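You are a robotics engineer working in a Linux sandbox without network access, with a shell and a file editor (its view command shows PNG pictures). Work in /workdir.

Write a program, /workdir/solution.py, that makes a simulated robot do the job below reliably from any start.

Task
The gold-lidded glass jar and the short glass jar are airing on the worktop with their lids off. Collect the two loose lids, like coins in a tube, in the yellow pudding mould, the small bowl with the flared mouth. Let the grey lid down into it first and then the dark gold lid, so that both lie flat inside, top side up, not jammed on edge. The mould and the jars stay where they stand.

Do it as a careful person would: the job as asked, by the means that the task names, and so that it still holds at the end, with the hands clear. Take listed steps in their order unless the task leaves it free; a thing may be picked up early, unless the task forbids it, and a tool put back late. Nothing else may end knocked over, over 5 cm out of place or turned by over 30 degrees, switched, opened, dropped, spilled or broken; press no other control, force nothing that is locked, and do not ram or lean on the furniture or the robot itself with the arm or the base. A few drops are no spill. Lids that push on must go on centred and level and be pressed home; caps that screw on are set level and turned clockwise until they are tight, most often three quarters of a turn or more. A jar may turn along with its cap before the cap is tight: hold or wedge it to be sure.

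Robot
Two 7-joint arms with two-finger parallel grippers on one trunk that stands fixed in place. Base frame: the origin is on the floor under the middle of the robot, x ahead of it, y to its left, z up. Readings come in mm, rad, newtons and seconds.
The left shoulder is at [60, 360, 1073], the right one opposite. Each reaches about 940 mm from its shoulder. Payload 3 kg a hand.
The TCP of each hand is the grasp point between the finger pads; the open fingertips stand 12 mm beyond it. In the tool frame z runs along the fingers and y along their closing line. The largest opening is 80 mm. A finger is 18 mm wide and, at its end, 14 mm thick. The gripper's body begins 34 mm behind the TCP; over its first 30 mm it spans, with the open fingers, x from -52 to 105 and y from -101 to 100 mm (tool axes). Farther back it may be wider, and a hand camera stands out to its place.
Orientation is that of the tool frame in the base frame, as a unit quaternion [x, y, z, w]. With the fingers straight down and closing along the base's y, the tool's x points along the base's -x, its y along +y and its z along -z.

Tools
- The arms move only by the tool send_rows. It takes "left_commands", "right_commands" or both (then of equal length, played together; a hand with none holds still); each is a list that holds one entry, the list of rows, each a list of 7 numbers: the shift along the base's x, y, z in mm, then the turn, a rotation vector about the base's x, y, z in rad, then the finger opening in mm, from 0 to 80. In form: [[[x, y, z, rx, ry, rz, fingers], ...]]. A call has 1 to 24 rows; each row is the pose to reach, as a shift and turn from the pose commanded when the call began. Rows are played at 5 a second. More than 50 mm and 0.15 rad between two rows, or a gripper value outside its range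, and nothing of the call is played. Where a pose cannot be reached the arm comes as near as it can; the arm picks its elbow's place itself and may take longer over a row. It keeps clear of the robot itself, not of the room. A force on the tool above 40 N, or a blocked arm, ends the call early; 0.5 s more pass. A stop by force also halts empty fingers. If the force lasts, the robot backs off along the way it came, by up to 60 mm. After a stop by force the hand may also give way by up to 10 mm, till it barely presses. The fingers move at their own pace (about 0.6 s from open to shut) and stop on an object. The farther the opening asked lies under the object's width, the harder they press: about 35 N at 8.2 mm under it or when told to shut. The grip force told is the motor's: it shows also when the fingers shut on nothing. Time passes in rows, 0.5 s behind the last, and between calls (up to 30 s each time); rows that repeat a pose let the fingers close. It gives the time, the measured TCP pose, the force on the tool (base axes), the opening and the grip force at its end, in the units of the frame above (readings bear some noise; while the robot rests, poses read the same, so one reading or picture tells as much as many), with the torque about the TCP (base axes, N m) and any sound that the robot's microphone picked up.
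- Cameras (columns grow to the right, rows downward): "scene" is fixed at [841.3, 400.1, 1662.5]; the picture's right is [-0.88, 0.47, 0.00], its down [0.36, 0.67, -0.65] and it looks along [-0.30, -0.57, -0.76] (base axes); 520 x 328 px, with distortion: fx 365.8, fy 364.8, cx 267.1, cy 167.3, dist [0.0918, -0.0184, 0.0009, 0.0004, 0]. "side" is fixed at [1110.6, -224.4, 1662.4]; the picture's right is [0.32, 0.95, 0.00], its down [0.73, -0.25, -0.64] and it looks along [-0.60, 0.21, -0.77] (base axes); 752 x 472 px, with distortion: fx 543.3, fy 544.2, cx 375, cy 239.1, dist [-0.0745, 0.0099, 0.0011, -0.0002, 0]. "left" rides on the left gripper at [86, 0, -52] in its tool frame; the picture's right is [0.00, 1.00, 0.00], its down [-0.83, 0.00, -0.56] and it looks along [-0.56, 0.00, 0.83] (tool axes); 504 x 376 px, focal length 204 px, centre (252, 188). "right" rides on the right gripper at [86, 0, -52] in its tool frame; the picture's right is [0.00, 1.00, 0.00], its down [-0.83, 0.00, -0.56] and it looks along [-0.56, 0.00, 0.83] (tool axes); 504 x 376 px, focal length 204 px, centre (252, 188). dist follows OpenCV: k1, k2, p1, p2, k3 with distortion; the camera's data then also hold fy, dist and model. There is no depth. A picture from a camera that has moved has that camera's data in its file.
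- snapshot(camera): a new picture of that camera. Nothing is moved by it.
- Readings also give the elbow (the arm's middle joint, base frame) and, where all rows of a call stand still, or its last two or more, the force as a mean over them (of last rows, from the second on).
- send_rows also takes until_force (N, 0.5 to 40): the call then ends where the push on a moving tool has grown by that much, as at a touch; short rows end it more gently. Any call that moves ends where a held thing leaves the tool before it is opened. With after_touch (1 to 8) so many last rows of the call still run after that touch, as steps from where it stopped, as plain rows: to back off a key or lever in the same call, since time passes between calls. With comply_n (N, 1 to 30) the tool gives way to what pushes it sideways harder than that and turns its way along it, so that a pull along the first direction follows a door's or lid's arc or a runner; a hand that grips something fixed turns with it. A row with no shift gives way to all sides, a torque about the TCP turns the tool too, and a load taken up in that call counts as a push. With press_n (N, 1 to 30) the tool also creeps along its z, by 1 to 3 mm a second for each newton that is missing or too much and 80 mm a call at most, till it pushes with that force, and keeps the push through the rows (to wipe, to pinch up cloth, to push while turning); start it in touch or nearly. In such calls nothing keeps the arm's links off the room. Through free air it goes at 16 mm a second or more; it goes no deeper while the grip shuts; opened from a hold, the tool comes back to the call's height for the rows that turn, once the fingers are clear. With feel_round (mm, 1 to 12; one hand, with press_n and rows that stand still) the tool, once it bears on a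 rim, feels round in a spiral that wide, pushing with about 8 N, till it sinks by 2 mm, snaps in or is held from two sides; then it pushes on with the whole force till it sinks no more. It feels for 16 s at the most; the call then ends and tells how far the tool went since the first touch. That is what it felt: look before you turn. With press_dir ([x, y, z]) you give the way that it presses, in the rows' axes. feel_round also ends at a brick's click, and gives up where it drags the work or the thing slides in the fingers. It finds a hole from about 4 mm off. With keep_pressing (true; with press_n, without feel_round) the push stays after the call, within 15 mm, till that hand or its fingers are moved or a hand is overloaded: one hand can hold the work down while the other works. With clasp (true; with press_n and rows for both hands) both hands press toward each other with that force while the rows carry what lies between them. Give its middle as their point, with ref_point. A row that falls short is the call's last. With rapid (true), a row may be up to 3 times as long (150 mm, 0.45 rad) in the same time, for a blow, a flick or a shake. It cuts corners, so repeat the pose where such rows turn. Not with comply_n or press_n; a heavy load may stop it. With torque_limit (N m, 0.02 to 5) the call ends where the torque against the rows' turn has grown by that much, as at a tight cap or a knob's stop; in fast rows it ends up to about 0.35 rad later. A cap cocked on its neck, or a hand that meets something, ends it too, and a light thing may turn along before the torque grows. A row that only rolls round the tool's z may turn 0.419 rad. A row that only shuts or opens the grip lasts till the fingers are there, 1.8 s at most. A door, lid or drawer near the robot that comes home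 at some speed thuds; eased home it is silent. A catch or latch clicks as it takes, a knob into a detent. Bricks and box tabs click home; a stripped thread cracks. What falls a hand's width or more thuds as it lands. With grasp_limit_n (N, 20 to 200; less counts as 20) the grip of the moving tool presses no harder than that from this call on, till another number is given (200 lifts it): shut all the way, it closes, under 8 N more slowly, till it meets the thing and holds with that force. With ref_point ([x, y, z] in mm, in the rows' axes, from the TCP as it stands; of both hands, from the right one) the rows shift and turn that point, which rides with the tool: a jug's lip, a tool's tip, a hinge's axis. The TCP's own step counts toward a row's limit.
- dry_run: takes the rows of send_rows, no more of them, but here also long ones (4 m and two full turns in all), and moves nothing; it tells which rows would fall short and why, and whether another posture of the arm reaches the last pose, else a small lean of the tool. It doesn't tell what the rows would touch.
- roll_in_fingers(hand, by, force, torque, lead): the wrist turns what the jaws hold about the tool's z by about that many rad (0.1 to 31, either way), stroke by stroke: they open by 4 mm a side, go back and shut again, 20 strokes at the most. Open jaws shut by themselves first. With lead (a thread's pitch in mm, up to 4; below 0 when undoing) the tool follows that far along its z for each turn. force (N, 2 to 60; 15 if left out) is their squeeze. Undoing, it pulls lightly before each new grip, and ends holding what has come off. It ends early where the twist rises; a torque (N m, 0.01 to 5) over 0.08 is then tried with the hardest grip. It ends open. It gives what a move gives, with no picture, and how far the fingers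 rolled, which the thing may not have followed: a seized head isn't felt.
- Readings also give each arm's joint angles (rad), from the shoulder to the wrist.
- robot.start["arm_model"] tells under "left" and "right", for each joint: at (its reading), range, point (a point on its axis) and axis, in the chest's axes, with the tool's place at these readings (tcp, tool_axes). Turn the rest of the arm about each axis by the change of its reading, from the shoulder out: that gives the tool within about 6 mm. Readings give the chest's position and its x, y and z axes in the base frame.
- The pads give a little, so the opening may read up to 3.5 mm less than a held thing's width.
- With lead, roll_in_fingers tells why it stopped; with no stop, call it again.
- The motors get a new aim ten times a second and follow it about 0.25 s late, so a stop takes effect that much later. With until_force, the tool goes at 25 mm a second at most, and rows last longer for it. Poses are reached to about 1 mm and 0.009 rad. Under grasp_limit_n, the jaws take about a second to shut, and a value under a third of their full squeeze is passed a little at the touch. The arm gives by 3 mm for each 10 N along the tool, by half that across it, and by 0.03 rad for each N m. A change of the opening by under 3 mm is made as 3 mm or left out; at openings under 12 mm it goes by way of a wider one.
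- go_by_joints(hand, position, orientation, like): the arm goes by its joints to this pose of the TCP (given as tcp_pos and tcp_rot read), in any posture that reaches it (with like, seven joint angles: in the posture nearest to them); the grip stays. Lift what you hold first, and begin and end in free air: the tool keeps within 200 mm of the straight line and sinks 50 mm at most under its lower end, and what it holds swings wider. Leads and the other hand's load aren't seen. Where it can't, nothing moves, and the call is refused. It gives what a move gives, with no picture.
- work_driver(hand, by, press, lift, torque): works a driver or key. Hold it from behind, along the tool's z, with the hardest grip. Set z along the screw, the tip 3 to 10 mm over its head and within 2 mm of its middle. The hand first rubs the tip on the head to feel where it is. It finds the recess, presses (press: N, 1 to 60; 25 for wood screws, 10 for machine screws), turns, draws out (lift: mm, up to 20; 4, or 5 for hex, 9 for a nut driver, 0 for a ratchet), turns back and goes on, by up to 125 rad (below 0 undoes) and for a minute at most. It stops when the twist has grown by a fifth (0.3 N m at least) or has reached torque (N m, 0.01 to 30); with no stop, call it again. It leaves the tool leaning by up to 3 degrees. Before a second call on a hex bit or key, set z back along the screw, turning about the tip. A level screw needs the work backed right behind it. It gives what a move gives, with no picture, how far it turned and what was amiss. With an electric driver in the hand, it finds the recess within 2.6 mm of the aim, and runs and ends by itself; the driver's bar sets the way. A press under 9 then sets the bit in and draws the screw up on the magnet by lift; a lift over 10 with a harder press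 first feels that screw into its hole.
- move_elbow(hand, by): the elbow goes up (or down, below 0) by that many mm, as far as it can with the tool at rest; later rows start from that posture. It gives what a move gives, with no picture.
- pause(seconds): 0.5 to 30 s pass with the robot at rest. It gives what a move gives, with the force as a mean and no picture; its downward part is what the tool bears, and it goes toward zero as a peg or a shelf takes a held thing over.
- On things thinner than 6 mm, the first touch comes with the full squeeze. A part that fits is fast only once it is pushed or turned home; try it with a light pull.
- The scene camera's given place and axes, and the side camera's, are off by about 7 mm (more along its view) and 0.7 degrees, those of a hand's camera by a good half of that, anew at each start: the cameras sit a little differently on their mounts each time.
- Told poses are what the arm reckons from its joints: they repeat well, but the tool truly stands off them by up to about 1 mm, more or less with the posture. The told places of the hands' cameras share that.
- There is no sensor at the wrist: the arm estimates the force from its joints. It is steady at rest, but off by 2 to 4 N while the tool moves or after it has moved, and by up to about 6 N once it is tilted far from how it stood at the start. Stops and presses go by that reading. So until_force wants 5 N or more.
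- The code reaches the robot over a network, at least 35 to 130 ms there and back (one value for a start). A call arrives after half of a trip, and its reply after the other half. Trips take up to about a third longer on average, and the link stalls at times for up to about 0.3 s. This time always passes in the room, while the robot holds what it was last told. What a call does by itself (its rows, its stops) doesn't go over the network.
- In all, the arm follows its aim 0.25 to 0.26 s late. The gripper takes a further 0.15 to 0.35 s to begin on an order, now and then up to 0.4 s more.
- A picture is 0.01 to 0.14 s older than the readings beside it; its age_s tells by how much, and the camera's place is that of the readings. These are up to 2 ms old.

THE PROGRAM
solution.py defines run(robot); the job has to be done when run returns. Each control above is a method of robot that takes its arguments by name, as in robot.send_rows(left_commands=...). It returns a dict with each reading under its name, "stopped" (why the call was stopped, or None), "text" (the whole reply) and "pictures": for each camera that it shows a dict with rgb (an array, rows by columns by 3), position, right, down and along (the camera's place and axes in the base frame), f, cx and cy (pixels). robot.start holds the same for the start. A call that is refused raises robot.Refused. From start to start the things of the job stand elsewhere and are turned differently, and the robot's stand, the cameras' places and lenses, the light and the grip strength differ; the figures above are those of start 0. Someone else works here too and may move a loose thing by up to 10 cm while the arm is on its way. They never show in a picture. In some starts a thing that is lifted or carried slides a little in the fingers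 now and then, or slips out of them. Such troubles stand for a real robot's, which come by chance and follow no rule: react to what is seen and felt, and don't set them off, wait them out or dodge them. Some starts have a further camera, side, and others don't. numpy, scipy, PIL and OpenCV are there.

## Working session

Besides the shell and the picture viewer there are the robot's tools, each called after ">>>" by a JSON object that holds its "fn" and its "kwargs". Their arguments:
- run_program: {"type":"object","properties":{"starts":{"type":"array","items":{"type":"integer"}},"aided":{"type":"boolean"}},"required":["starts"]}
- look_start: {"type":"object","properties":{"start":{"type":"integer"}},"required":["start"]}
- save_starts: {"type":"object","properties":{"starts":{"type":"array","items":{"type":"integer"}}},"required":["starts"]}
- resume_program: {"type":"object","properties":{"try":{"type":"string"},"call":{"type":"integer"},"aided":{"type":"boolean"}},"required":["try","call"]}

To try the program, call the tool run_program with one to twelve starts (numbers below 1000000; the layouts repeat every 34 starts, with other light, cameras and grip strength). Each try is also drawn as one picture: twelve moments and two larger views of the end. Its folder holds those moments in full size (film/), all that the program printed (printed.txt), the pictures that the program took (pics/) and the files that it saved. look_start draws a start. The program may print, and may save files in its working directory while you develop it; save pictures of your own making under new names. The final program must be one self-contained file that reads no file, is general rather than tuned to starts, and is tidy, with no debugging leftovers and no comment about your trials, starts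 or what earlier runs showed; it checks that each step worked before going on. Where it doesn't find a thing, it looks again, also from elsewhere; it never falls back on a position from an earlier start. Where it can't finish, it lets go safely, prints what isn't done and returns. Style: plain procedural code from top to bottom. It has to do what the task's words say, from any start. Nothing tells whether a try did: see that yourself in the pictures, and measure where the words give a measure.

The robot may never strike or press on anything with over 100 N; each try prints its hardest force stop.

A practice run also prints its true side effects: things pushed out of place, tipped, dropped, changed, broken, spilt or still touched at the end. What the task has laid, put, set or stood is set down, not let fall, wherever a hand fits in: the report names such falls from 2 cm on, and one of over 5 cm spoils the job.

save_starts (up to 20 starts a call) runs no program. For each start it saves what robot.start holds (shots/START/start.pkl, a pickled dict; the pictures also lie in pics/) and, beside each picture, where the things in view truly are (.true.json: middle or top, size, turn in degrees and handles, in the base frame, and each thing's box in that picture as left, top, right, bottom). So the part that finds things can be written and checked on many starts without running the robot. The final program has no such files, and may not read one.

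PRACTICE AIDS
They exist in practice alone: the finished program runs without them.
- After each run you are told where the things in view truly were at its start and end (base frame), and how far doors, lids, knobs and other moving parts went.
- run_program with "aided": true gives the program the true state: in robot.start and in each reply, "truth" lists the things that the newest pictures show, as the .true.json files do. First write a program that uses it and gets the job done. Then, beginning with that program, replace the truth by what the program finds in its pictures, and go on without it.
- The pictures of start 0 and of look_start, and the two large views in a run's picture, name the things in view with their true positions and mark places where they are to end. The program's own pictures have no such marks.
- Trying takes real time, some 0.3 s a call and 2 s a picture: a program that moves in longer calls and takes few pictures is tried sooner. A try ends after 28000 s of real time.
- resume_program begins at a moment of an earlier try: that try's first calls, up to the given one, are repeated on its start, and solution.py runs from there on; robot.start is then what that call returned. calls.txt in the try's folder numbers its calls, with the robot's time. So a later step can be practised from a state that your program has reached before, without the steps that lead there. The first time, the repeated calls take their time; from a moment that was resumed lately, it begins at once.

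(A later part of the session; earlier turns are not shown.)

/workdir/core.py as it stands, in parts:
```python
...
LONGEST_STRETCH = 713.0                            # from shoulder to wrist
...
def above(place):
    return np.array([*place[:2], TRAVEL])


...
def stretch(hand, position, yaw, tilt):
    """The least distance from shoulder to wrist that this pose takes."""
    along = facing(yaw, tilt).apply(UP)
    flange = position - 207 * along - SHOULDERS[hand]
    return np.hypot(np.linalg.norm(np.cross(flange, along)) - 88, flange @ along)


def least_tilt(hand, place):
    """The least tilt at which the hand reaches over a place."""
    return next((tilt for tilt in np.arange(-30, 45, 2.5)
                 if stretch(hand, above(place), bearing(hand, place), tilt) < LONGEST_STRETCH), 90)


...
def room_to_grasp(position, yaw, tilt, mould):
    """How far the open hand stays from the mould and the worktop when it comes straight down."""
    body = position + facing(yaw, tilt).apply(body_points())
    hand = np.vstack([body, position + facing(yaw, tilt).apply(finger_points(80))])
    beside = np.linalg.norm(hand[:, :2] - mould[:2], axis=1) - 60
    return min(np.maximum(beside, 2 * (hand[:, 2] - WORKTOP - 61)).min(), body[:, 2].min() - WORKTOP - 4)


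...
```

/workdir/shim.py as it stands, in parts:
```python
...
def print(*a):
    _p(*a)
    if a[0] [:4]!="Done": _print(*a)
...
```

```bash
cd /workdir && grep -v "#send" runs/013_start121/trace.txt | cut -c1-170 | tail -n 60; cat runs/013_start121/printed.txt
```

```text
    #fit mould [864.6  36.5 930. ] lean 0.0 vis 1.00 agr 0.97
lie grey absent
  #look 13 left glance 
    #fit grey [801.7 171.  906. ] lean 0.0 vis 0.46 agr 0.73
  #look 14 scene glance 
    #fit grey [800.7 180.2 906. ] lean 0.0 vis 1.00 agr 0.51
    #fit grey [800.7 180.2 906. ] lean 0.0 vis 1.00 agr 0.51
plan [800.7 180.2 906. ] [864.6  36.5 930. ] ('left', -14, 22.5)
  #look 15 left hover_over 
    #fit mould [865.4  32.6 930. ] lean 0.0 vis 0.83 agr 0.91
    #fit grey [803.4 171.2 906. ] lean 0.0 vis 1.00 agr 0.94
even grey 0.24
  #look 16 right centre_over_mould gold=[810.0, -160.0, 906.0]/0 grey=[865.0, 37.0, 985.0]/5 mould=[863.0, 37.0, 930.0]/0
    #fit grey [867.6  36.8 985.3] lean 4.5 vis 0.78 agr 0.90
    #fit grey [867.2  36.6 985.3] lean 4.4 vis 0.78 agr 0.90
    #fit grey [860.5  33.5 990.2] lean 11.4 vis 0.72 agr 0.45
    #fit mould [863.3  36.1 930. ] lean 0.0 vis 0.89 agr 0.72
  #look 17 right centre_over_mould gold=[810.0, -160.0, 906.0]/0 grey=[861.0, 36.0, 985.0]/3 mould=[863.0, 37.0, 930.0]/0
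    #fit grey [862.7  36.5 985.2] lean 2.4 vis 0.78 agr 0.97
    #fit grey [862.2  36.4 985.2] lean 2.3 vis 0.76 agr 0.97
    #fit grey [861.8  36.2 985.3] lean 2.2 vis 0.76 agr 0.97
    #fit mould [863.5  35.9 930. ] lean 0.0 vis 0.86 agr 0.69
  #look 18 right inspect gold=[810.0, -160.0, 906.0]/0 grey=[862.0, 36.0, 910.0]/0 mould=[863.0, 37.0, 930.0]/0
    #fit mould [864.1  36.8 930. ] lean 0.0 vis 1.00 agr 0.86
    #fit face [861.3  35.9 915.6] lean 0.9 vis 0.58 agr 1.00
even grey 0.08
lie grey flat
  #look 19 right inspect gold=[810.0, -160.0, 906.0]/0 grey=[862.0, 36.0, 910.0]/0 mould=[863.0, 37.0, 930.0]/0
    #fit mould [864.3  36.8 930. ] lean 0.0 vis 1.00 agr 0.90
lie gold absent
  #look 20 right glance gold=[810.0, -160.0, 906.0]/0 grey=[862.0, 36.0, 910.0]/0 mould=[863.0, 37.0, 930.0]/0
  #look 21 scene glance gold=[810.0, -160.0, 906.0]/0 grey=[862.0, 36.0, 910.0]/0 mould=[863.0, 37.0, 930.0]/0
  #look 22 side glance gold=[810.0, -160.0, 906.0]/0 grey=[862.0, 36.0, 910.0]/0 mould=[863.0, 37.0, 930.0]/0
    #fit gold [ 809.6 -154.9  906. ] lean 0.0 vis 1.00 agr 0.91
plan [ 809.6 -154.9  906. ] [864.3  36.8 930. ] ('right', 15, 30.0)
  #look 23 right hover_over gold=[810.0, -160.0, 906.0]/0 grey=[862.0, 36.0, 910.0]/0 mould=[863.0, 37.0, 930.0]/0
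    #fit gold [ 810.6 -161.1  906. ] lean 0.0 vis 1.00 agr 1.00
even gold 0.0
  #look 24 scene centre_over_mould gold=[831.0, -85.0, 906.0]/180 grey=[862.0, 36.0, 910.0]/0 mould=[863.0, 37.0, 930.0]/0
  #look 25 right inspect gold=[831.0, -85.0, 906.0]/180 grey=[862.0, 36.0, 910.0]/0 mould=[863.0, 37.0, 930.0]/0
    #fit mould [864.3  37.1 930. ] lean 0.0 vis 1.00 agr 0.89
lie gold absent
  #look 26 right glance gold=[831.0, -85.0, 906.0]/180 grey=[862.0, 36.0, 910.0]/0 mould=[863.0, 37.0, 930.0]/0
    #fit gold [830.4 -84.7 906. ] lean 0.0 vis 0.79 agr 0.72
plan [830.4 -84.7 906. ] [864.3  37.1 930. ] ('right', 20, 30.0)
  #look 27 right hover_over gold=[831.0, -85.0, 906.0]/180 grey=[862.0, 36.0, 910.0]/0 mould=[863.0, 37.0, 930.0]/0
    #fit gold [831.4 -85.4 906. ] lean 0.0 vis 1.00 agr 0.99
    #fit gold [831.4 -85.4 906. ] lean 0.0 vis 1.00 agr 0.98
even gold 0.19
  #look 28 left centre_over_mould gold=[863.0, 38.0, 984.0]/2 grey=[862.0, 36.0, 910.0]/0 mould=[863.0, 37.0, 930.0]/0
    #fit gold [863.6  37.5 982.8] lean 1.7 vis 0.80 agr 0.51
    #fit gold [863.3  37.6 983. ] lean 1.8 vis 0.79 agr 0.52
    #fit gold [864.6  37.4 996.1] lean 5.3 vis 0.68 agr 0.16
    #fit mould [862.3  37.1 930. ] lean 0.0 vis 0.79 agr 0.85
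  #look 29 left inspect gold=[862.0, 37.0, 922.0]/0 grey=[862.0, 36.0, 910.0]/0 mould=[863.0, 37.0, 930.0]/0
    #fit mould [864.7  36.7 930. ] lean 0.0 vis 1.00 agr 0.98
    #fit face [861.8  37.3 928.4] lean 0.7 vis 0.96 agr 1.00
even gold 0.08
lie gold flat
Done: the gold lid lies flat on the grey lid in the mould.
STOP 15.6 stopped in row 5 (left hand): the held thing left the tool; the comman
DROP grey 78 ([811.0, 151.0, 906.0], 0) ([863.0, 37.0, 930.0], 0)
STOP 43.3 stopped in row 5 (left hand): the held thing left the tool; the comman
DROP gold 58 ([831.0, -85.0, 906.0], 180) ([863.0, 37.0, 930.0], 0)
```

View /workdir/runs/013_start121/film.png

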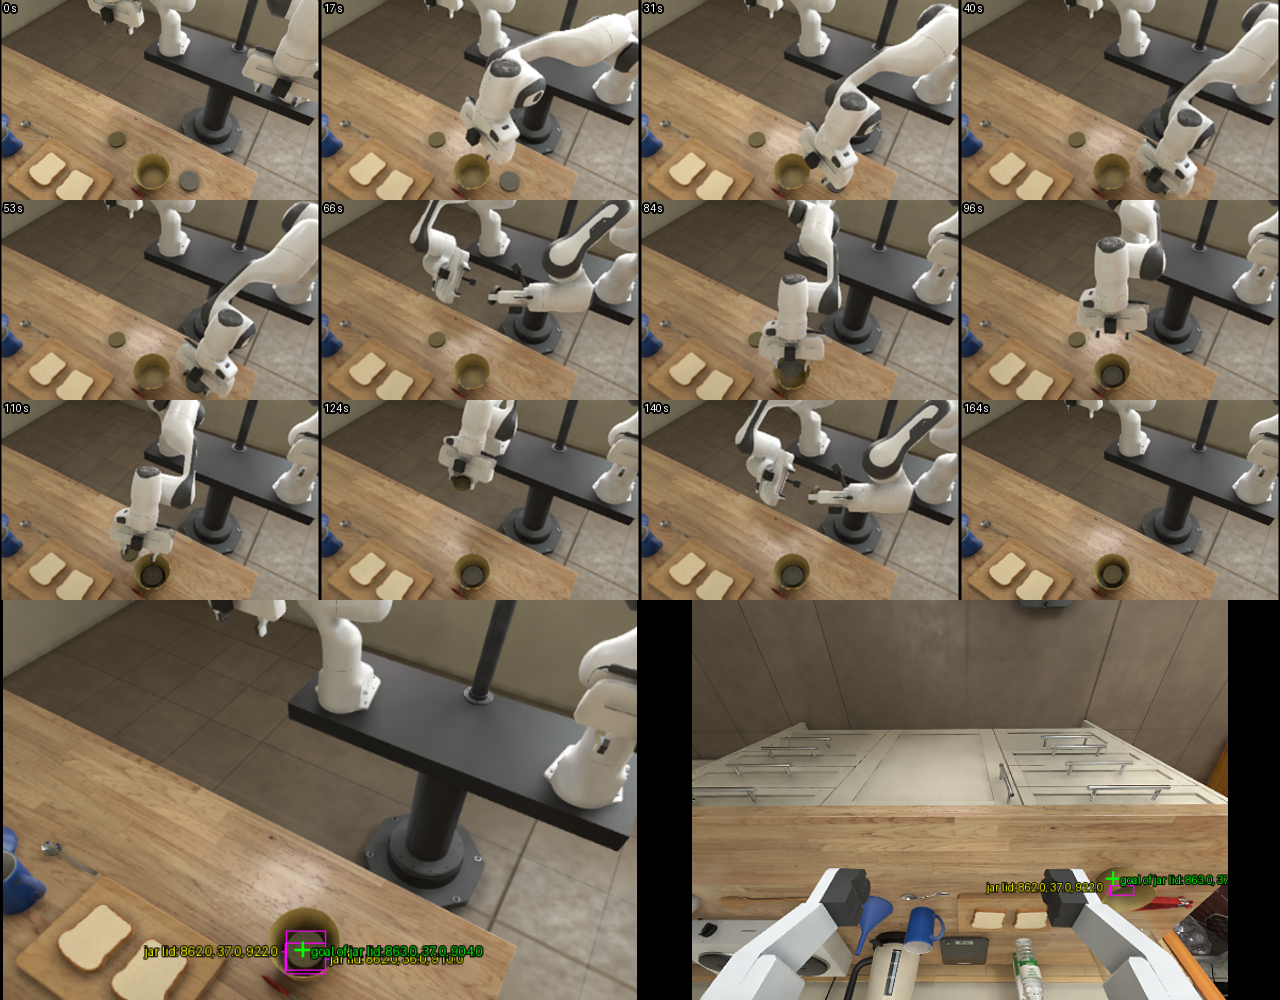

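```bash
cd /workdir && cp core.py solution.py && awk 'length>120{print FILENAME": "FNR}' solution.py; python -m pyflakes solution.py 2>&1 | head; grep -n "truth\|open(\|pickle" solution.py
```

```text
python3.13: No module named pyflakes
```

>>> {"fn": "run_program", "kwargs": {"starts": [204,205,206,207,208,209,210,211,212,213,214,215]}}

```text
start 204: the program ran to its end; ended at 77 s after 50 calls; force stops 0; side effects: none; picture: runs/014_start204/film.png
truly, at the start (base frame, mm): jar lid middle [760.0, 100.0, 906.0], turned -90.0 degrees; flan mould top [781.0, -76.0, 904.0], turned -7.0 degrees; jar lid middle [760.0, -210.0, 906.0], turned -90.0 degrees; pudding mould middle [781.0, -76.0, 930.0], turned -7.0 degrees
truly, at the end (base frame, mm): jar lid middle [781.0, -75.0, 910.0], turned -101.0 degrees; flan mould top [782.0, -77.0, 904.0], turned -8.0 degrees; jar lid middle [781.0, -76.0, 922.0], turned -110.0 degrees
truly, parts that move: top left kitchen bench drawer slides from 0 (shut) to 635 (open) mm: 0 at the start, 0 to 0 on the way, 0 at the end; second left kitchen bench drawer slides from 0 (shut) to 635 (open) mm: 0 at the start, 0 to 0 on the way, 0 at the end
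Done: the gold lid lies flat on the grey lid in the mould.

start 205: the program ran to its end; ended at 58 s after 40 calls; force stops 0; side effects: none; picture: runs/014_start205/film.png
truly, at the start (base frame, mm): jar lid middle [810.0, 150.0, 906.0], turned -90.0 degrees; flan mould top [801.0, 34.0, 904.0], turned -98.0 degrees; jar lid middle [810.0, -160.0, 906.0], turned -90.0 degrees; pudding mould middle [801.0, 34.0, 930.0], turned -98.0 degrees
truly, at the end (base frame, mm): jar lid middle [799.0, 33.0, 910.0], turned -53.0 degrees; flan mould top [801.0, 33.0, 904.0], turned -98.0 degrees; jar lid middle [801.0, 33.0, 922.0], turned -77.0 degrees
truly, parts that move: top left kitchen bench drawer slides from 0 (shut) to 635 (open) mm: 0 at the start, 0 to 0 on the way, 0 at the end; second left kitchen bench drawer slides from 0 (shut) to 635 (open) mm: 0 at the start, 0 to 0 on the way, 0 at the end
Done: the gold lid lies flat on the grey lid in the mould.

start 206: the program ran to its end; ended at 57 s after 40 calls; force stops 0; side effects: none; picture: runs/014_start206/film.png
truly, at the start (base frame, mm): jar lid middle [810.0, 100.0, 906.0], turned -90.0 degrees; flan mould top [737.0, -43.0, 904.0], turned -179.0 degrees; jar lid middle [810.0, -210.0, 906.0], turned -90.0 degrees; pudding mould middle [737.0, -43.0, 930.0], turned -179.0 degrees
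truly, at the end (base frame, mm): jar lid middle [737.0, -44.0, 910.0], turned -139.0 degrees; flan mould top [737.0, -44.0, 904.0], turned -179.0 degrees; jar lid middle [738.0, -45.0, 922.0], turned -75.0 degrees
truly, parts that move: top left kitchen bench drawer slides from 0 (shut) to 635 (open) mm: 0 at the start, 0 to 0 on the way, 0 at the end; second left kitchen bench drawer slides from 0 (shut) to 635 (open) mm: 0 at the start, 0 to 0 on the way, 0 at the end
Done: the gold lid lies flat on the grey lid in the mould.

start 207: the program ran to its end; ended at 59 s after 40 calls; force stops 0; side effects: none; picture: runs/014_start207/film.png
truly, at the start (base frame, mm): jar lid middle [810.0, 150.0, 906.0], turned -90.0 degrees; flan mould top [741.0, -46.0, 904.0], turned 178.0 degrees; jar lid middle [810.0, -160.0, 906.0], turned -90.0 degrees; pudding mould middle [741.0, -46.0, 930.0], turned 178.0 degrees
truly, at the end (base frame, mm): jar lid middle [740.0, -46.0, 910.0], turned -106.0 degrees; flan mould top [742.0, -47.0, 904.0], turned 178.0 degrees; jar lid middle [741.0, -46.0, 922.0], turned -149.0 degrees
truly, parts that move: top left kitchen bench drawer slides from 0 (shut) to 635 (open) mm: 0 at the start, 0 to 0 on the way, 0 at the end; second left kitchen bench drawer slides from 0 (shut) to 635 (open) mm: 0 at the start, 0 to 0 on the way, 0 at the end
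Done: the gold lid lies flat on the grey lid in the mould.

start 208: the program ran to its end; ended at 62 s after 41 calls; force stops 0; side effects: none; picture: runs/014_start208/film.png
truly, at the start (base frame, mm): jar lid middle [710.0, 100.0, 906.0], turned -90.0 degrees; flan mould top [741.0, -99.0, 904.0], turned -175.0 degrees; jar lid middle [710.0, -210.0, 906.0], turned -90.0 degrees; tongs middle [875.0, 85.0, 915.0], turned -87.0 degrees; pudding mould middle [741.0, -99.0, 930.0], turned -175.0 degrees
truly, at the end (base frame, mm): jar lid middle [740.0, -100.0, 910.0], turned -104.0 degrees; flan mould top [741.0, -100.0, 904.0], turned -175.0 degrees; jar lid middle [741.0, -100.0, 922.0], turned -5.0 degrees
truly, parts that move: top left kitchen bench drawer slides from 0 (shut) to 635 (open) mm: 0 at the start, 0 to 0 on the way, 0 at the end; second left kitchen bench drawer slides from 0 (shut) to 635 (open) mm: 0 at the start, 0 to 0 on the way, 0 at the end
Done: the gold lid lies flat on the grey lid in the mould.

start 209: the program ran to its end; ended at 57 s after 40 calls; force stops 0; side effects: none; picture: runs/014_start209/film.png
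truly, at the start (base frame, mm): jar lid middle [760.0, 150.0, 906.0], turned -90.0 degrees; flan mould top [731.0, -15.0, 904.0], turned 22.0 degrees; jar lid middle [760.0, -160.0, 906.0], turned -90.0 degrees; pudding mould middle [731.0, -15.0, 930.0], turned 22.0 degrees
truly, at the end (base frame, mm): jar lid middle [730.0, -14.0, 910.0], turned -73.0 degrees; flan mould top [731.0, -15.0, 904.0], turned 22.0 degrees; jar lid middle [730.0, -16.0, 922.0], turned -123.0 degrees
truly, parts that move: top left kitchen bench drawer slides from 0 (shut) to 635 (open) mm: 0 at the start, 0 to 0 on the way, 0 at the end; second left kitchen bench drawer slides from 0 (shut) to 635 (open) mm: 0 at the start, 0 to 0 on the way, 0 at the end
Done: the gold lid lies flat on the grey lid in the mould.

start 210: the program ran to its end; ended at 57 s after 40 calls; force stops 0; side effects: none; picture: runs/014_start210/film.png
truly, at the start (base frame, mm): jar lid middle [760.0, 150.0, 906.0], turned -90.0 degrees; flan mould top [689.0, -38.0, 904.0], turned 5.0 degrees; jar lid middle [760.0, -160.0, 906.0], turned -90.0 degrees; pudding mould middle [689.0, -38.0, 930.0], turned 5.0 degrees
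truly, at the end (base frame, mm): jar lid middle [688.0, -38.0, 910.0], turned -109.0 degrees; flan mould top [689.0, -39.0, 904.0], turned 5.0 degrees; jar lid middle [688.0, -39.0, 922.0], turned -152.0 degrees
truly, parts that move: top left kitchen bench drawer slides from 0 (shut) to 635 (open) mm: 0 at the start, 0 to 0 on the way, 0 at the end; second left kitchen bench drawer slides from 0 (shut) to 635 (open) mm: 0 at the start, 0 to 0 on the way, 0 at the end
Done: the gold lid lies flat on the grey lid in the mould.

start 211: the program ran to its end; ended at 58 s after 40 calls; force stops 0; side effects: none; picture: runs/014_start211/film.png
truly, at the start (base frame, mm): jar lid middle [760.0, 100.0, 906.0], turned -90.0 degrees; flan mould top [749.0, -68.0, 904.0], turned 142.0 degrees; jar lid middle [760.0, -210.0, 906.0], turned -90.0 degrees; pudding mould middle [749.0, -68.0, 930.0], turned 142.0 degrees
truly, at the end (base frame, mm): jar lid middle [748.0, -68.0, 910.0], turned -86.0 degrees; flan mould top [749.0, -69.0, 904.0], turned 142.0 degrees; jar lid middle [749.0, -69.0, 922.0], turned -128.0 degrees
truly, parts that move: top left kitchen bench drawer slides from 0 (shut) to 635 (open) mm: 0 at the start, 0 to 0 on the way, 0 at the end; second left kitchen bench drawer slides from 0 (shut) to 635 (open) mm: 0 at the start, 0 to 0 on the way, 0 at the end
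Done: the gold lid lies flat on the grey lid in the mould.

start 212: the program ran to its end; ended at 60 s after 40 calls; force stops 0; side effects: none; picture: runs/014_start212/film.png
truly, at the start (base frame, mm): jar lid middle [710.0, 150.0, 906.0], turned -90.0 degrees; flan mould top [677.0, 18.0, 904.0], turned 126.0 degrees; jar lid middle [710.0, -160.0, 906.0], turned -90.0 degrees; pudding mould middle [677.0, 18.0, 930.0], turned 126.0 degrees
truly, at the end (base frame, mm): jar lid middle [676.0, 18.0, 910.0], turned -48.0 degrees; flan mould top [677.0, 17.0, 904.0], turned 127.0 degrees; jar lid middle [678.0, 17.0, 922.0], turned -75.0 degrees
truly, parts that move: top left kitchen bench drawer slides from 0 (shut) to 635 (open) mm: 0 at the start, 0 to 0 on the way, 0 at the end; second left kitchen bench drawer slides from 0 (shut) to 635 (open) mm: 0 at the start, 0 to 0 on the way, 0 at the end
Done: the gold lid lies flat on the grey lid in the mould.

start 213: the program ran to its end; ended at 59 s after 40 calls; force stops 0; side effects: none; picture: runs/014_start213/film.png
truly, at the start (base frame, mm): jar lid middle [710.0, 150.0, 906.0], turned -90.0 degrees; flan mould top [677.0, 10.0, 904.0], turned 149.0 degrees; jar lid middle [710.0, -160.0, 906.0], turned -90.0 degrees; pudding mould middle [677.0, 10.0, 930.0], turned 149.0 degrees; slice of bread middle [924.0, -280.0, 924.0]; teaspoon middle [835.0, -460.0, 907.0], turned -88.0 degrees; wooden board middle [925.0, -220.0, 909.0], turned -90.0 degrees
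truly, at the end (base frame, mm): jar lid middle [678.0, 10.0, 910.0], turned -57.0 degrees; flan mould top [678.0, 10.0, 904.0], turned 148.0 degrees; jar lid middle [677.0, 10.0, 922.0], turned -106.0 degrees
truly, parts that move: top left kitchen bench drawer slides from 0 (shut) to 635 (open) mm: 0 at the start, 0 to 0 on the way, 0 at the end; second left kitchen bench drawer slides from 0 (shut) to 635 (open) mm: 0 at the start, 0 to 0 on the way, 0 at the end
Done: the gold lid lies flat on the grey lid in the mould.

start 214: the program ran to its end; ended at 58 s after 40 calls; force stops 0; side effects: none; picture: runs/014_start214/film.png
truly, at the start (base frame, mm): jar lid middle [810.0, 150.0, 906.0], turned -90.0 degrees; flan mould top [723.0, -42.0, 904.0], turned 174.0 degrees; jar lid middle [810.0, -160.0, 906.0], turned -90.0 degrees; pudding mould middle [723.0, -42.0, 930.0], turned 174.0 degrees
truly, at the end (base frame, mm): jar lid middle [723.0, -42.0, 910.0], turned -106.0 degrees; flan mould top [723.0, -42.0, 904.0], turned 174.0 degrees; jar lid middle [722.0, -43.0, 922.0], turned -155.0 degrees
truly, parts that move: top left kitchen bench drawer slides from 0 (shut) to 635 (open) mm: 0 at the start, 0 to 0 on the way, 0 at the end; second left kitchen bench drawer slides from 0 (shut) to 635 (open) mm: 0 at the start, 0 to 0 on the way, 0 at the end
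Done: the gold lid lies flat on the grey lid in the mould.

start 215: the program ran to its end; ended at 60 s after 40 calls; force stops 0; side effects: none; picture: runs/014_start215/film.png
truly, at the start (base frame, mm): jar lid middle [710.0, 200.0, 906.0], turned -90.0 degrees; flan mould top [652.0, 6.0, 904.0], turned 96.0 degrees; jar lid middle [710.0, -110.0, 906.0], turned -90.0 degrees; pudding mould middle [652.0, 6.0, 930.0], turned 96.0 degrees; teaspoon middle [835.0, -410.0, 907.0], turned -88.0 degrees; slice of bread middle [924.0, -230.0, 924.0]
truly, at the end (base frame, mm): jar lid middle [651.0, 5.0, 910.0], turned -106.0 degrees; flan mould top [652.0, 5.0, 904.0], turned 97.0 degrees; jar lid middle [651.0, 5.0, 922.0], turned -139.0 degrees
truly, parts that move: top left kitchen bench drawer slides from 0 (shut) to 635 (open) mm: 0 at the start, 0 to 0 on the way, 0 at the end; second left kitchen bench drawer slides from 0 (shut) to 635 (open) mm: 0 at the start, 0 to 0 on the way, 0 at the end
Done: the gold lid lies flat on the grey lid in the mould.
```

```bash
cd /workdir && cut -c1-230 runs/014_start204/calls.txt; cat runs/014_start204/printed.txt
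```

```text
1 0.3 s snapshot
2 2.4 s send_rows
3 5.1 s send_rows
4 5.2 s snapshot
5 5.4 s snapshot
6 5.5 s snapshot
7 9.6 s send_rows
8 13.5 s send_rows
9 13.6 s snapshot
10 14.8 s send_rows
11 15.8 s send_rows
12 17.8 s send_rows
13 17.9 s snapshot
14 18.1 s snapshot
15 21.7 s send_rows
16 24.9 s send_rows
17 25.0 s snapshot
18 26.1 s send_rows
19 27.5 s send_rows
20 29.7 s send_rows
21 31.5 s send_rows
22 33.1 s send_rows
23 35.1 s send_rows
24 35.2 s snapshot
25 38.1 s send_rows
26 39.5 s send_rows
27 41.2 s send_rows
28 42.4 s send_rows
29 43.8 s send_rows
30 43.9 s snapshot
31 45.0 s send_rows
32 45.1 s snapshot
33 45.2 s snapshot
34 49.2 s send_rows
35 52.8 s send_rows
36 52.9 s snapshot
37 54.8 s send_rows
38 56.2 s send_rows
39 58.4 s send_rows
40 60.0 s send_rows
41 61.8 s send_rows
42 63.4 s send_rows
43 63.5 s snapshot
44 66.9 s send_rows
45 68.8 s send_rows
46 70.6 s send_rows
47 72.0 s send_rows
48 73.2 s send_rows
49 73.3 s snapshot
50 76.6 s send_rows
Done: the gold lid lies flat on the grey lid in the mould.
```

View /workdir/runs/014_start204/film.png

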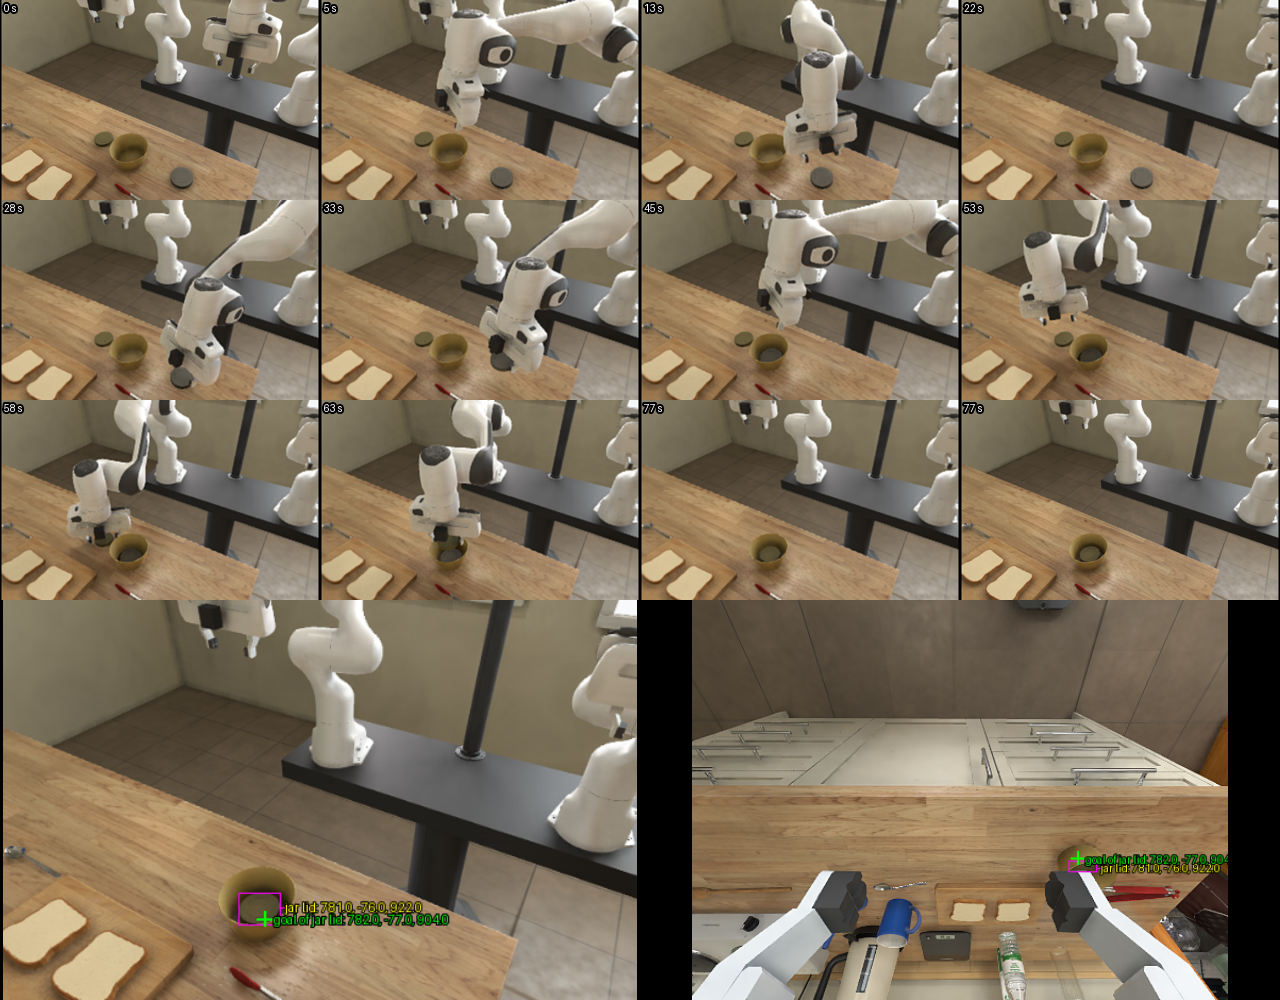

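```bash
cd /workdir && cat core.py shim.py > solution.py
```

```text
(no output)
```

>>> {"fn": "run_program", "kwargs": {"starts": [204], "aided": true}}

```text
start 204: the program ran to its end; ended at 76 s after 51 calls; force stops 0; side effects: none; picture: runs/015_start204/film.png
truly, at the start (base frame, mm): jar lid middle [760.0, 100.0, 906.0], turned -90.0 degrees; flan mould top [781.0, -76.0, 904.0], turned -7.0 degrees; jar lid middle [760.0, -210.0, 906.0], turned -90.0 degrees; pudding mould middle [781.0, -76.0, 930.0], turned -7.0 degrees
truly, at the end (base frame, mm): jar lid middle [780.0, -75.0, 910.0], turned -102.0 degrees; flan mould top [781.0, -76.0, 904.0], turned -8.0 degrees; jar lid middle [782.0, -76.0, 922.0], turned -110.0 degrees
truly, parts that move: top left kitchen bench drawer slides from 0 (shut) to 635 (open) mm: 0 at the start, 0 to 0 on the way, 0 at the end; second left kitchen bench drawer slides from 0 (shut) to 635 (open) mm: 0 at the start, 0 to 0 on the way, 0 at the end
```

```bash
cd /workdir && cp core.py solution.py && cut -c1-260 runs/015_start204/trace.txt | head -40
```

```text
  #look 0 left glance gold=[760.0, -210.0, 906.0]/0 grey=[760.0, 100.0, 906.0]/0 mould=[781.0, -76.0, 930.0]/0
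    #fit mould [786.4 -79.7 930. ] lean 0.0 vis 0.61 agr 0.98
    #fit mould [786.4 -79.8 930. ] lean 0.0 vis 0.61 agr 0.98
  #send 2.3 right [459.9, -359.8, 1203.0] [ 0. -0.] gap 80.0 0.1 F [-0.3, 0.3, 1.3]  
  #send 5.1 left [761.8, -64.2, 1080.2] [-31.  14.] gap 80.0 0.1 F [0.1, -0.4, 1.5]  
  #look 1 left inspect gold=[760.0, -210.0, 906.0]/0 grey=[760.0, 100.0, 906.0]/0 mould=[781.0, -76.0, 930.0]/0
    #fit mould [781.1 -76.9 930. ] lean 0.0 vis 1.00 agr 0.98
    #fit mould [781.1 -76.9 930. ] lean 0.0 vis 1.00 agr 0.98
lie grey absent
  #look 2 left glance gold=[760.0, -210.0, 906.0]/0 grey=[760.0, 100.0, 906.0]/0 mould=[781.0, -76.0, 930.0]/0
    #fit grey [757.6 100.3 906. ] lean 0.0 vis 0.37 agr 0.94
  #look 3 scene glance gold=[760.0, -210.0, 906.0]/0 grey=[760.0, 100.0, 906.0]/0 mould=[781.0, -76.0, 930.0]/0
    #fit grey [750.9  90.6 906. ] lean 0.0 vis 1.00 agr 0.60
    #fit grey [750.8  90.6 906. ] lean 0.0 vis 1.00 agr 0.60
plan [750.8  90.6 906. ] [781.1 -76.9 930. ] ('right', 48, 10.0)
  #send 9.5 left [459.5, 360.0, 1203.3] [-0.  0.] gap 80.0 0.1 F [-0.5, 0.0, 0.2]  
  #send 13.5 right [750.9, 90.7, 995.1] [48. 10.] gap 80.0 0.0 F [0.8, 1.0, 0.9]  
  #look 4 right hover_over gold=[760.0, -210.0, 906.0]/0 grey=[760.0, 100.0, 906.0]/0 mould=[781.0, -76.0, 930.0]/0
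    #fit grey [759.6 100.6 906. ] lean 0.0 vis 1.00 agr 0.82
    #fit grey [759.6 100.6 906. ] lean 0.0 vis 1.00 agr 0.82
even grey -0.01
  #send 15.2 right [757.8, 98.8, 984.4] [48. 10.] gap 80.0 0.1 F [0.3, -0.2, 1.4]  
  #send 16.0 right [757.8, 98.8, 984.5] [48. 10.] gap 80.0 0.1 F [0.1, -0.2, 1.5]  ['right hand out of reach, approached as far as the arm can:row 1 (row 1: the arm is stretched; short by 15.0 mm and 0.0 rad)']
  #send 17.1 right [756.6, 98.0, 994.8] [48. 10.] gap 80.0 0.1 F [0.3, -0.4, 0.4]  
  #send 18.9 right [788.2, -73.8, 1067.8] [21.  6.] gap 80.0 0.1 F [0.4, 0.8, 1.5]  
  #look 5 right inspect gold=[760.0, -210.0, 906.0]/0 grey=[760.0, 100.0, 906.0]/0 mould=[781.0, -76.0, 930.0]/0
    #fit mould [781.5 -76.7 930. ] lean 0.0 vis 1.00 agr 0.96
lie grey absent
  #look 6 right glance gold=[760.0, -210.0, 906.0]/0 grey=[760.0, 100.0, 906.0]/0 mould=[781.0, -76.0, 930.0]/0
    #fit grey [761.   99.8 906. ] lean 0.0 vis 1.00 agr 0.66
plan [761.   99.8 906. ] [781.5 -76.7 930. ] ('left', -20, 15.0)
  #send 22.7 right [459.1, -359.9, 1203.6] [0. 0.] gap 80.0 0.0 F [0.9, 2.4, -0.4]  
  #send 25.9 left [761.2, 100.2, 994.6] [-20.  15.] gap 80.0 0.0 F [-1.6, 1.0, -0.4]  
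  #look 7 left hover_over gold=[760.0, -210.0, 906.0]/0 grey=[760.0, 100.0, 906.0]/0 mould=[781.0, -76.0, 930.0]/0
    #fit grey [760.   98.9 906. ] lean 0.0 vis 1.00 agr 1.00
    #fit grey [760.   98.9 906. ] lean 0.0 vis 1.00 agr 1.00
even grey -0.0
  #send 27.1 left [760.2, 99.3, 985.3] [-20.  15.] gap 80.0 0.0 F [-0.3, -0.9, -0.1]  
  #send 28.5 left [760.1, 99.0, 940.5] [-20.  15.] gap 80.0 0.0 F [0.5, -0.3, 0.5]  
  #send 30.7 left [759.7, 98.7, 915.4] [-20.  15.] gap 80.0 0.0 F [-0.6, 0.0, 1.6]  
```

```bash
cd /workdir && cmp core.py solution.py && echo same && grep -n "stretch(" core.py && sed -n '/^def hover_over/,/^def pick/p;/^def plan_grasp/,/^# ----/p;/^def within_reach/,/^def viewpoint/p' core.py
```

```text
same
300:def stretch(hand, position, yaw, tilt):
310:                 if stretch(hand, above(place), bearing(hand, place), tilt) < LONGEST_STRETCH), 90)
316:    while max(stretch(hand, end, yaw, tilt) for end in (place, above(place))) > LONGEST_STRETCH:
328:        if stretch(hand, position, yaw, tilt) < LONGEST_STRETCH:
370:                longest = max(stretch(hand, place, yaw, tilt) for place in (grasp, above(lid)))
def within_reach(hand, place, tilt):
    """This TCP place or, if it is too far, the nearest one toward the shoulder that the hand can come down on."""
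    yaw = bearing(hand, place)
    while max(stretch(hand, end, yaw, tilt) for end in (place, above(place))) > LONGEST_STRETCH:
        place = place + facing(yaw, 0).apply([5, 0, 0])
    return place


def viewpoint(hand, place):
def plan_grasp(lid, mould, blocked):
    """The hand, yaw and tilt that take a lid most upright, clear of the mould, and then reach the mould."""
    plans = []
    for hand in SHOULDERS:
        needed = least_tilt(hand, mould)
        for tilt in np.arange(max(needed - MOST_SLANT, -30), 31, 2.5):
            grasp = grasp_point(lid, tilt)
            for swing in np.arange(-90, 91, 7.5):
                yaw = bearing(hand, lid) + swing
                longest = max(stretch(hand, place, yaw, tilt) for place in (grasp, above(lid)))
                room = room_to_grasp(grasp, yaw, tilt, mould) if longest < LONGEST_STRETCH else 0
                if room >= 3:
                    cost = (abs(tilt) + 4 * max(needed - tilt, 0) + 0.08 * abs(swing) + 0.01 * longest
                            + max(20 - room, 0) + 10 * max(7 - room, 0)
                            + 15 * sum(abs(yaw - other) < 25 for other in blocked))
                    plans.append((cost, hand, yaw, tilt))
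    return min(plans)[1:] if plans else None


# ---------------------------------------------------------------- moving
def hover_over(job, name, lid):
    """Bring an open hand over a lid and measure it from there. Gives the grip to take, or None."""
    for _ in range(4):
        plan = plan_grasp(lid, job["mould"], job["blocked"])
        if plan is None:
            return None
        hand, yaw, tilt = plan
        use(job, hand)
        if not move(job, hand, above(lid), facing(yaw, tilt)):
            job["blocked"].append(yaw)
            continue
        picture = look(job, hand)
        mould = locate(picture, "mould")
        if mould is not None and np.linalg.norm(mould - job["mould"]) > 15:
            job["mould"] = mould
        planned, lid = lid, spot(job, picture, name)
        if lid is None:
            return None
        place = grasp_point(lid, tilt)
        if np.linalg.norm(lid - planned) < 20 and room_to_grasp(place, yaw, tilt, job["mould"]) > 2:
            upright = border_shade(picture, name, lid + 6 * UP) < 0.11
            return {"place": place, "yaw": yaw, "tilt": tilt, "upright": upright}
    return None


def pick(job, name, grip):
```

```bash
cd /workdir && python - <<'E'
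from core import *
for p in ((750.8,90.6),(759.6,100.6),(757.8,98.8)):
    print(p,[round(stretch('right',np.array([*p,z]),48,10),1) for z in (915,940,985,995)])
s=open('core.py').read()
old='''def least_tilt(hand, place):'''
new='''def stretch_down(hand, place, yaw, tilt):
    """The longest stretch on the way straight down to a TCP place."""
    return max(stretch(hand, end, yaw, tilt) for end in (above(place), place))


def least_tilt(hand, place):'''
assert old in s; s=s.replace(old,new,1)
old='''    while max(stretch(hand, end, yaw, tilt) for end in (place, above(place))) > LONGEST_STRETCH:'''
new='''    while stretch_down(hand, place, yaw, tilt) > LONGEST_STRETCH:'''
assert old in s; s=s.replace(old,new,1)
old='''                longest = max(stretch(hand, place, yaw, tilt) for place in (grasp, above(lid)))'''
new='''                longest = stretch_down(hand, grasp, yaw, tilt)'''
assert old in s; s=s.replace(old,new,1)
old='''        if np.linalg.norm(lid - planned) < 20 and room_to_grasp(place, yaw, tilt, job["mould"]) > 2:
'''
new='''        if (np.linalg.norm(lid - planned) < 20 and room_to_grasp(place, yaw, tilt, job["mould"]) > 2
                and stretch_down(hand, place, yaw, tilt) < LONGEST_STRETCH + 2):
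'''
assert old in s; s=s.replace(old,new,1)
open('core.py','w').write(s)
E
awk 'length>120{print FILENAME": "FNR}' core.py; cat core.py shim.py > solution.py
```

```text
(750.8, 90.6) [np.float64(704.0), np.float64(705.6), np.float64(710.6), np.float64(712.1)]
(759.6, 100.6) [np.float64(716.8), np.float64(718.3), np.float64(723.2), np.float64(724.7)]
(757.8, 98.8) [np.float64(714.3), np.float64(715.8), np.float64(720.8), np.float64(722.2)]
```

>>> {"fn": "run_program", "kwargs": {"starts": [204,216,217,218,219,220,221,222,223,224,225,226], "aided": true}}

```text
start 204: the program ran to its end; ended at 72 s after 45 calls; force stops 0; side effects: none; picture: runs/016_start204/film.png
truly, at the start (base frame, mm): jar lid middle [760.0, 100.0, 906.0], turned -90.0 degrees; flan mould top [781.0, -76.0, 904.0], turned -7.0 degrees; jar lid middle [760.0, -210.0, 906.0], turned -90.0 degrees; pudding mould middle [781.0, -76.0, 930.0], turned -7.0 degrees
truly, at the end (base frame, mm): jar lid middle [780.0, -76.0, 910.0], turned -102.0 degrees; flan mould top [781.0, -77.0, 904.0], turned -8.0 degrees; jar lid middle [782.0, -76.0, 922.0], turned -110.0 degrees
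truly, parts that move: top left kitchen bench drawer slides from 0 (shut) to 635 (open) mm: 0 at the start, 0 to 0 on the way, 0 at the end; second left kitchen bench drawer slides from 0 (shut) to 635 (open) mm: 0 at the start, 0 to 0 on the way, 0 at the end

start 216: the program ran to its end; ended at 62 s after 40 calls; force stops 0; side effects: none; picture: runs/016_start216/film.png
truly, at the start (base frame, mm): jar lid middle [760.0, 100.0, 906.0], turned -90.0 degrees; flan mould top [703.0, -50.0, 904.0], turned 160.0 degrees; jar lid middle [760.0, -210.0, 906.0], turned -90.0 degrees; pudding mould middle [703.0, -50.0, 930.0], turned 160.0 degrees
truly, at the end (base frame, mm): jar lid middle [703.0, -51.0, 910.0], turned -57.0 degrees; flan mould top [703.0, -51.0, 904.0], turned 160.0 degrees; jar lid middle [703.0, -51.0, 922.0], turned -46.0 degrees
truly, parts that move: top left kitchen bench drawer slides from 0 (shut) to 635 (open) mm: 0 at the start, 0 to 0 on the way, 0 at the end; second left kitchen bench drawer slides from 0 (shut) to 635 (open) mm: 0 at the start, 0 to 0 on the way, 0 at the end

start 217: the program ran to its end; ended at 56 s after 40 calls; force stops 0; side effects: none; picture: runs/016_start217/film.png
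truly, at the start (base frame, mm): jar lid middle [760.0, 150.0, 906.0], turned -90.0 degrees; flan mould top [682.0, -15.0, 904.0], turned 41.0 degrees; jar lid middle [760.0, -160.0, 906.0], turned -90.0 degrees; pudding mould middle [682.0, -15.0, 930.0], turned 41.0 degrees
truly, at the end (base frame, mm): jar lid middle [683.0, -15.0, 910.0], turned -105.0 degrees; flan mould top [683.0, -15.0, 904.0], turned 40.0 degrees; jar lid middle [686.0, -19.0, 922.0], turned -48.0 degrees
truly, parts that move: top left kitchen bench drawer slides from 0 (shut) to 635 (open) mm: 0 at the start, 0 to 0 on the way, 0 at the end; second left kitchen bench drawer slides from 0 (shut) to 635 (open) mm: 0 at the start, 0 to 0 on the way, 0 at the end

start 218: the program ran to its end; ended at 62 s after 40 calls; force stops 0; side effects: none; picture: runs/016_start218/film.png
truly, at the start (base frame, mm): jar lid middle [710.0, 150.0, 906.0], turned -90.0 degrees; flan mould top [657.0, 7.0, 904.0], turned -171.0 degrees; jar lid middle [710.0, -160.0, 906.0], turned -90.0 degrees; pudding mould middle [657.0, 7.0, 930.0], turned -171.0 degrees; teaspoon middle [835.0, -460.0, 907.0], turned -88.0 degrees; slice of bread middle [924.0, -280.0, 924.0]
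truly, at the end (base frame, mm): jar lid middle [657.0, 7.0, 910.0], turned -150.0 degrees; flan mould top [658.0, 7.0, 904.0], turned -171.0 degrees; jar lid middle [656.0, 8.0, 922.0], turned -45.0 degrees
truly, parts that move: top left kitchen bench drawer slides from 0 (shut) to 635 (open) mm: 0 at the start, 0 to 0 on the way, 0 at the end; second left kitchen bench drawer slides from 0 (shut) to 635 (open) mm: 0 at the start, 0 to 0 on the way, 0 at the end

start 219: the program ran to its end; ended at 58 s after 40 calls; force stops 0; side effects: none; picture: runs/016_start219/film.png
truly, at the start (base frame, mm): jar lid middle [810.0, 200.0, 906.0], turned -90.0 degrees; flan mould top [775.0, 21.0, 904.0], turned -129.0 degrees; jar lid middle [810.0, -110.0, 906.0], turned -90.0 degrees; pudding mould middle [775.0, 21.0, 930.0], turned -129.0 degrees
truly, at the end (base frame, mm): jar lid middle [775.0, 21.0, 910.0], turned -103.0 degrees; flan mould top [775.0, 21.0, 904.0], turned -129.0 degrees; jar lid middle [775.0, 21.0, 922.0], turned -125.0 degrees
truly, parts that move: top left kitchen bench drawer slides from 0 (shut) to 635 (open) mm: 0 at the start, 0 to 0 on the way, 0 at the end; second left kitchen bench drawer slides from 0 (shut) to 635 (open) mm: 0 at the start, 0 to 0 on the way, 0 at the end

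start 220: the program ran to its end; ended at 57 s after 40 calls; force stops 0; side effects: none; picture: runs/016_start220/film.png
truly, at the start (base frame, mm): jar lid middle [810.0, 150.0, 906.0], turned -90.0 degrees; flan mould top [717.0, -16.0, 904.0], turned 37.0 degrees; jar lid middle [810.0, -160.0, 906.0], turned -90.0 degrees; pudding mould middle [717.0, -16.0, 930.0], turned 37.0 degrees
truly, at the end (base frame, mm): jar lid middle [717.0, -15.0, 910.0], turned -104.0 degrees; flan mould top [718.0, -16.0, 904.0], turned 37.0 degrees; jar lid middle [717.0, -16.0, 922.0], turned -62.0 degrees
truly, parts that move: top left kitchen bench drawer slides from 0 (shut) to 635 (open) mm: 0 at the start, 0 to 0 on the way, 0 at the end; second left kitchen bench drawer slides from 0 (shut) to 635 (open) mm: 0 at the start, 0 to 0 on the way, 0 at the end

start 221: the program ran to its end; ended at 59 s after 40 calls; force stops 0; side effects: none; picture: runs/016_start221/film.png
truly, at the start (base frame, mm): jar lid middle [760.0, 100.0, 906.0], turned -90.0 degrees; flan mould top [782.0, -11.0, 904.0], turned -173.0 degrees; jar lid middle [760.0, -210.0, 906.0], turned -90.0 degrees; pudding mould middle [782.0, -11.0, 930.0], turned -173.0 degrees
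truly, at the end (base frame, mm): jar lid middle [782.0, -10.0, 910.0], turned -75.0 degrees; flan mould top [783.0, -11.0, 904.0], turned -173.0 degrees; jar lid middle [782.0, -11.0, 922.0], turned -75.0 degrees
truly, parts that move: top left kitchen bench drawer slides from 0 (shut) to 635 (open) mm: 0 at the start, 0 to 0 on the way, 0 at the end; second left kitchen bench drawer slides from 0 (shut) to 635 (open) mm: 0 at the start, 0 to 0 on the way, 0 at the end

start 222: the program ran to its end; ended at 61 s after 42 calls; force stops 0; side effects: none; picture: runs/016_start222/film.png
truly, at the start (base frame, mm): jar lid middle [760.0, 100.0, 906.0], turned -90.0 degrees; flan mould top [665.0, -69.0, 904.0], turned 175.0 degrees; jar lid middle [760.0, -210.0, 906.0], turned -90.0 degrees; pudding mould middle [665.0, -69.0, 930.0], turned 175.0 degrees
truly, at the end (base frame, mm): jar lid middle [664.0, -69.0, 910.0], turned -106.0 degrees; flan mould top [665.0, -69.0, 904.0], turned 175.0 degrees; jar lid middle [664.0, -69.0, 922.0], turned -61.0 degrees
truly, parts that move: top left kitchen bench drawer slides from 0 (shut) to 635 (open) mm: 0 at the start, 0 to 0 on the way, 0 at the end; second left kitchen bench drawer slides from 0 (shut) to 635 (open) mm: 0 at the start, 0 to 0 on the way, 0 at the end

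start 223: the program ran to its end; ended at 58 s after 42 calls; force stops 0; side effects: none; picture: runs/016_start223/film.png
truly, at the start (base frame, mm): jar lid middle [810.0, 150.0, 906.0], turned -90.0 degrees; flan mould top [863.0, 37.0, 904.0], turned 1.0 degrees; jar lid middle [810.0, -160.0, 906.0], turned -90.0 degrees
truly, at the end (base frame, mm): jar lid middle [862.0, 37.0, 910.0], turned -89.0 degrees; flan mould top [863.0, 37.0, 904.0], turned 1.0 degrees; jar lid middle [861.0, 36.0, 922.0], turned -79.0 degrees
truly, parts that move: top left kitchen bench drawer slides from 0 (shut) to 635 (open) mm: 0 at the start, 0 to 0 on the way, 0 at the end; second left kitchen bench drawer slides from 0 (shut) to 635 (open) mm: 0 at the start, 0 to 0 on the way, 0 at the end

start 224: the program ran to its end; ended at 58 s after 41 calls; force stops 0; side effects: none; picture: runs/016_start224/film.png
truly, at the start (base frame, mm): jar lid middle [710.0, 150.0, 906.0], turned -90.0 degrees; flan mould top [713.0, -23.0, 904.0], turned 122.0 degrees; jar lid middle [710.0, -160.0, 906.0], turned -90.0 degrees; pudding mould middle [713.0, -23.0, 930.0], turned 122.0 degrees
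truly, at the end (base frame, mm): jar lid middle [714.0, -23.0, 910.0], turned -103.0 degrees; flan mould top [714.0, -23.0, 904.0], turned 123.0 degrees; jar lid middle [713.0, -23.0, 922.0], turned -118.0 degrees
truly, parts that move: top left kitchen bench drawer slides from 0 (shut) to 635 (open) mm: 0 at the start, 0 to 0 on the way, 0 at the end; second left kitchen bench drawer slides from 0 (shut) to 635 (open) mm: 0 at the start, 0 to 0 on the way, 0 at the end

start 225: the program ran to its end; ended at 58 s after 40 calls; force stops 0; side effects: none; picture: runs/016_start225/film.png
truly, at the start (base frame, mm): jar lid middle [810.0, 150.0, 906.0], turned -90.0 degrees; flan mould top [758.0, -9.0, 904.0], turned 147.0 degrees; jar lid middle [810.0, -160.0, 906.0], turned -90.0 degrees; pudding mould middle [758.0, -9.0, 930.0], turned 147.0 degrees
truly, at the end (base frame, mm): jar lid middle [758.0, -9.0, 910.0], turned -140.0 degrees; flan mould top [759.0, -9.0, 904.0], turned 147.0 degrees; jar lid middle [757.0, -8.0, 922.0], turned -45.0 degrees
truly, parts that move: top left kitchen bench drawer slides from 0 (shut) to 635 (open) mm: 0 at the start, 0 to 0 on the way, 0 at the end; second left kitchen bench drawer slides from 0 (shut) to 635 (open) mm: 0 at the start, 0 to 0 on the way, 0 at the end

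start 226: the program ran to its end; ended at 58 s after 40 calls; force stops 0; side effects: none; picture: runs/016_start226/film.png
truly, at the start (base frame, mm): jar lid middle [810.0, 100.0, 906.0], turned -90.0 degrees; flan mould top [717.0, -42.0, 904.0], turned 96.0 degrees; jar lid middle [810.0, -210.0, 906.0], turned -90.0 degrees; pudding mould middle [717.0, -42.0, 930.0], turned 96.0 degrees
truly, at the end (base frame, mm): jar lid middle [716.0, -43.0, 910.0], turned -132.0 degrees; flan mould top [717.0, -44.0, 904.0], turned 96.0 degrees; jar lid middle [717.0, -43.0, 922.0], turned -75.0 degrees
truly, parts that move: top left kitchen bench drawer slides from 0 (shut) to 635 (open) mm: 0 at the start, 0 to 0 on the way, 0 at the end; second left kitchen bench drawer slides from 0 (shut) to 635 (open) mm: 0 at the start, 0 to 0 on the way, 0 at the end
```

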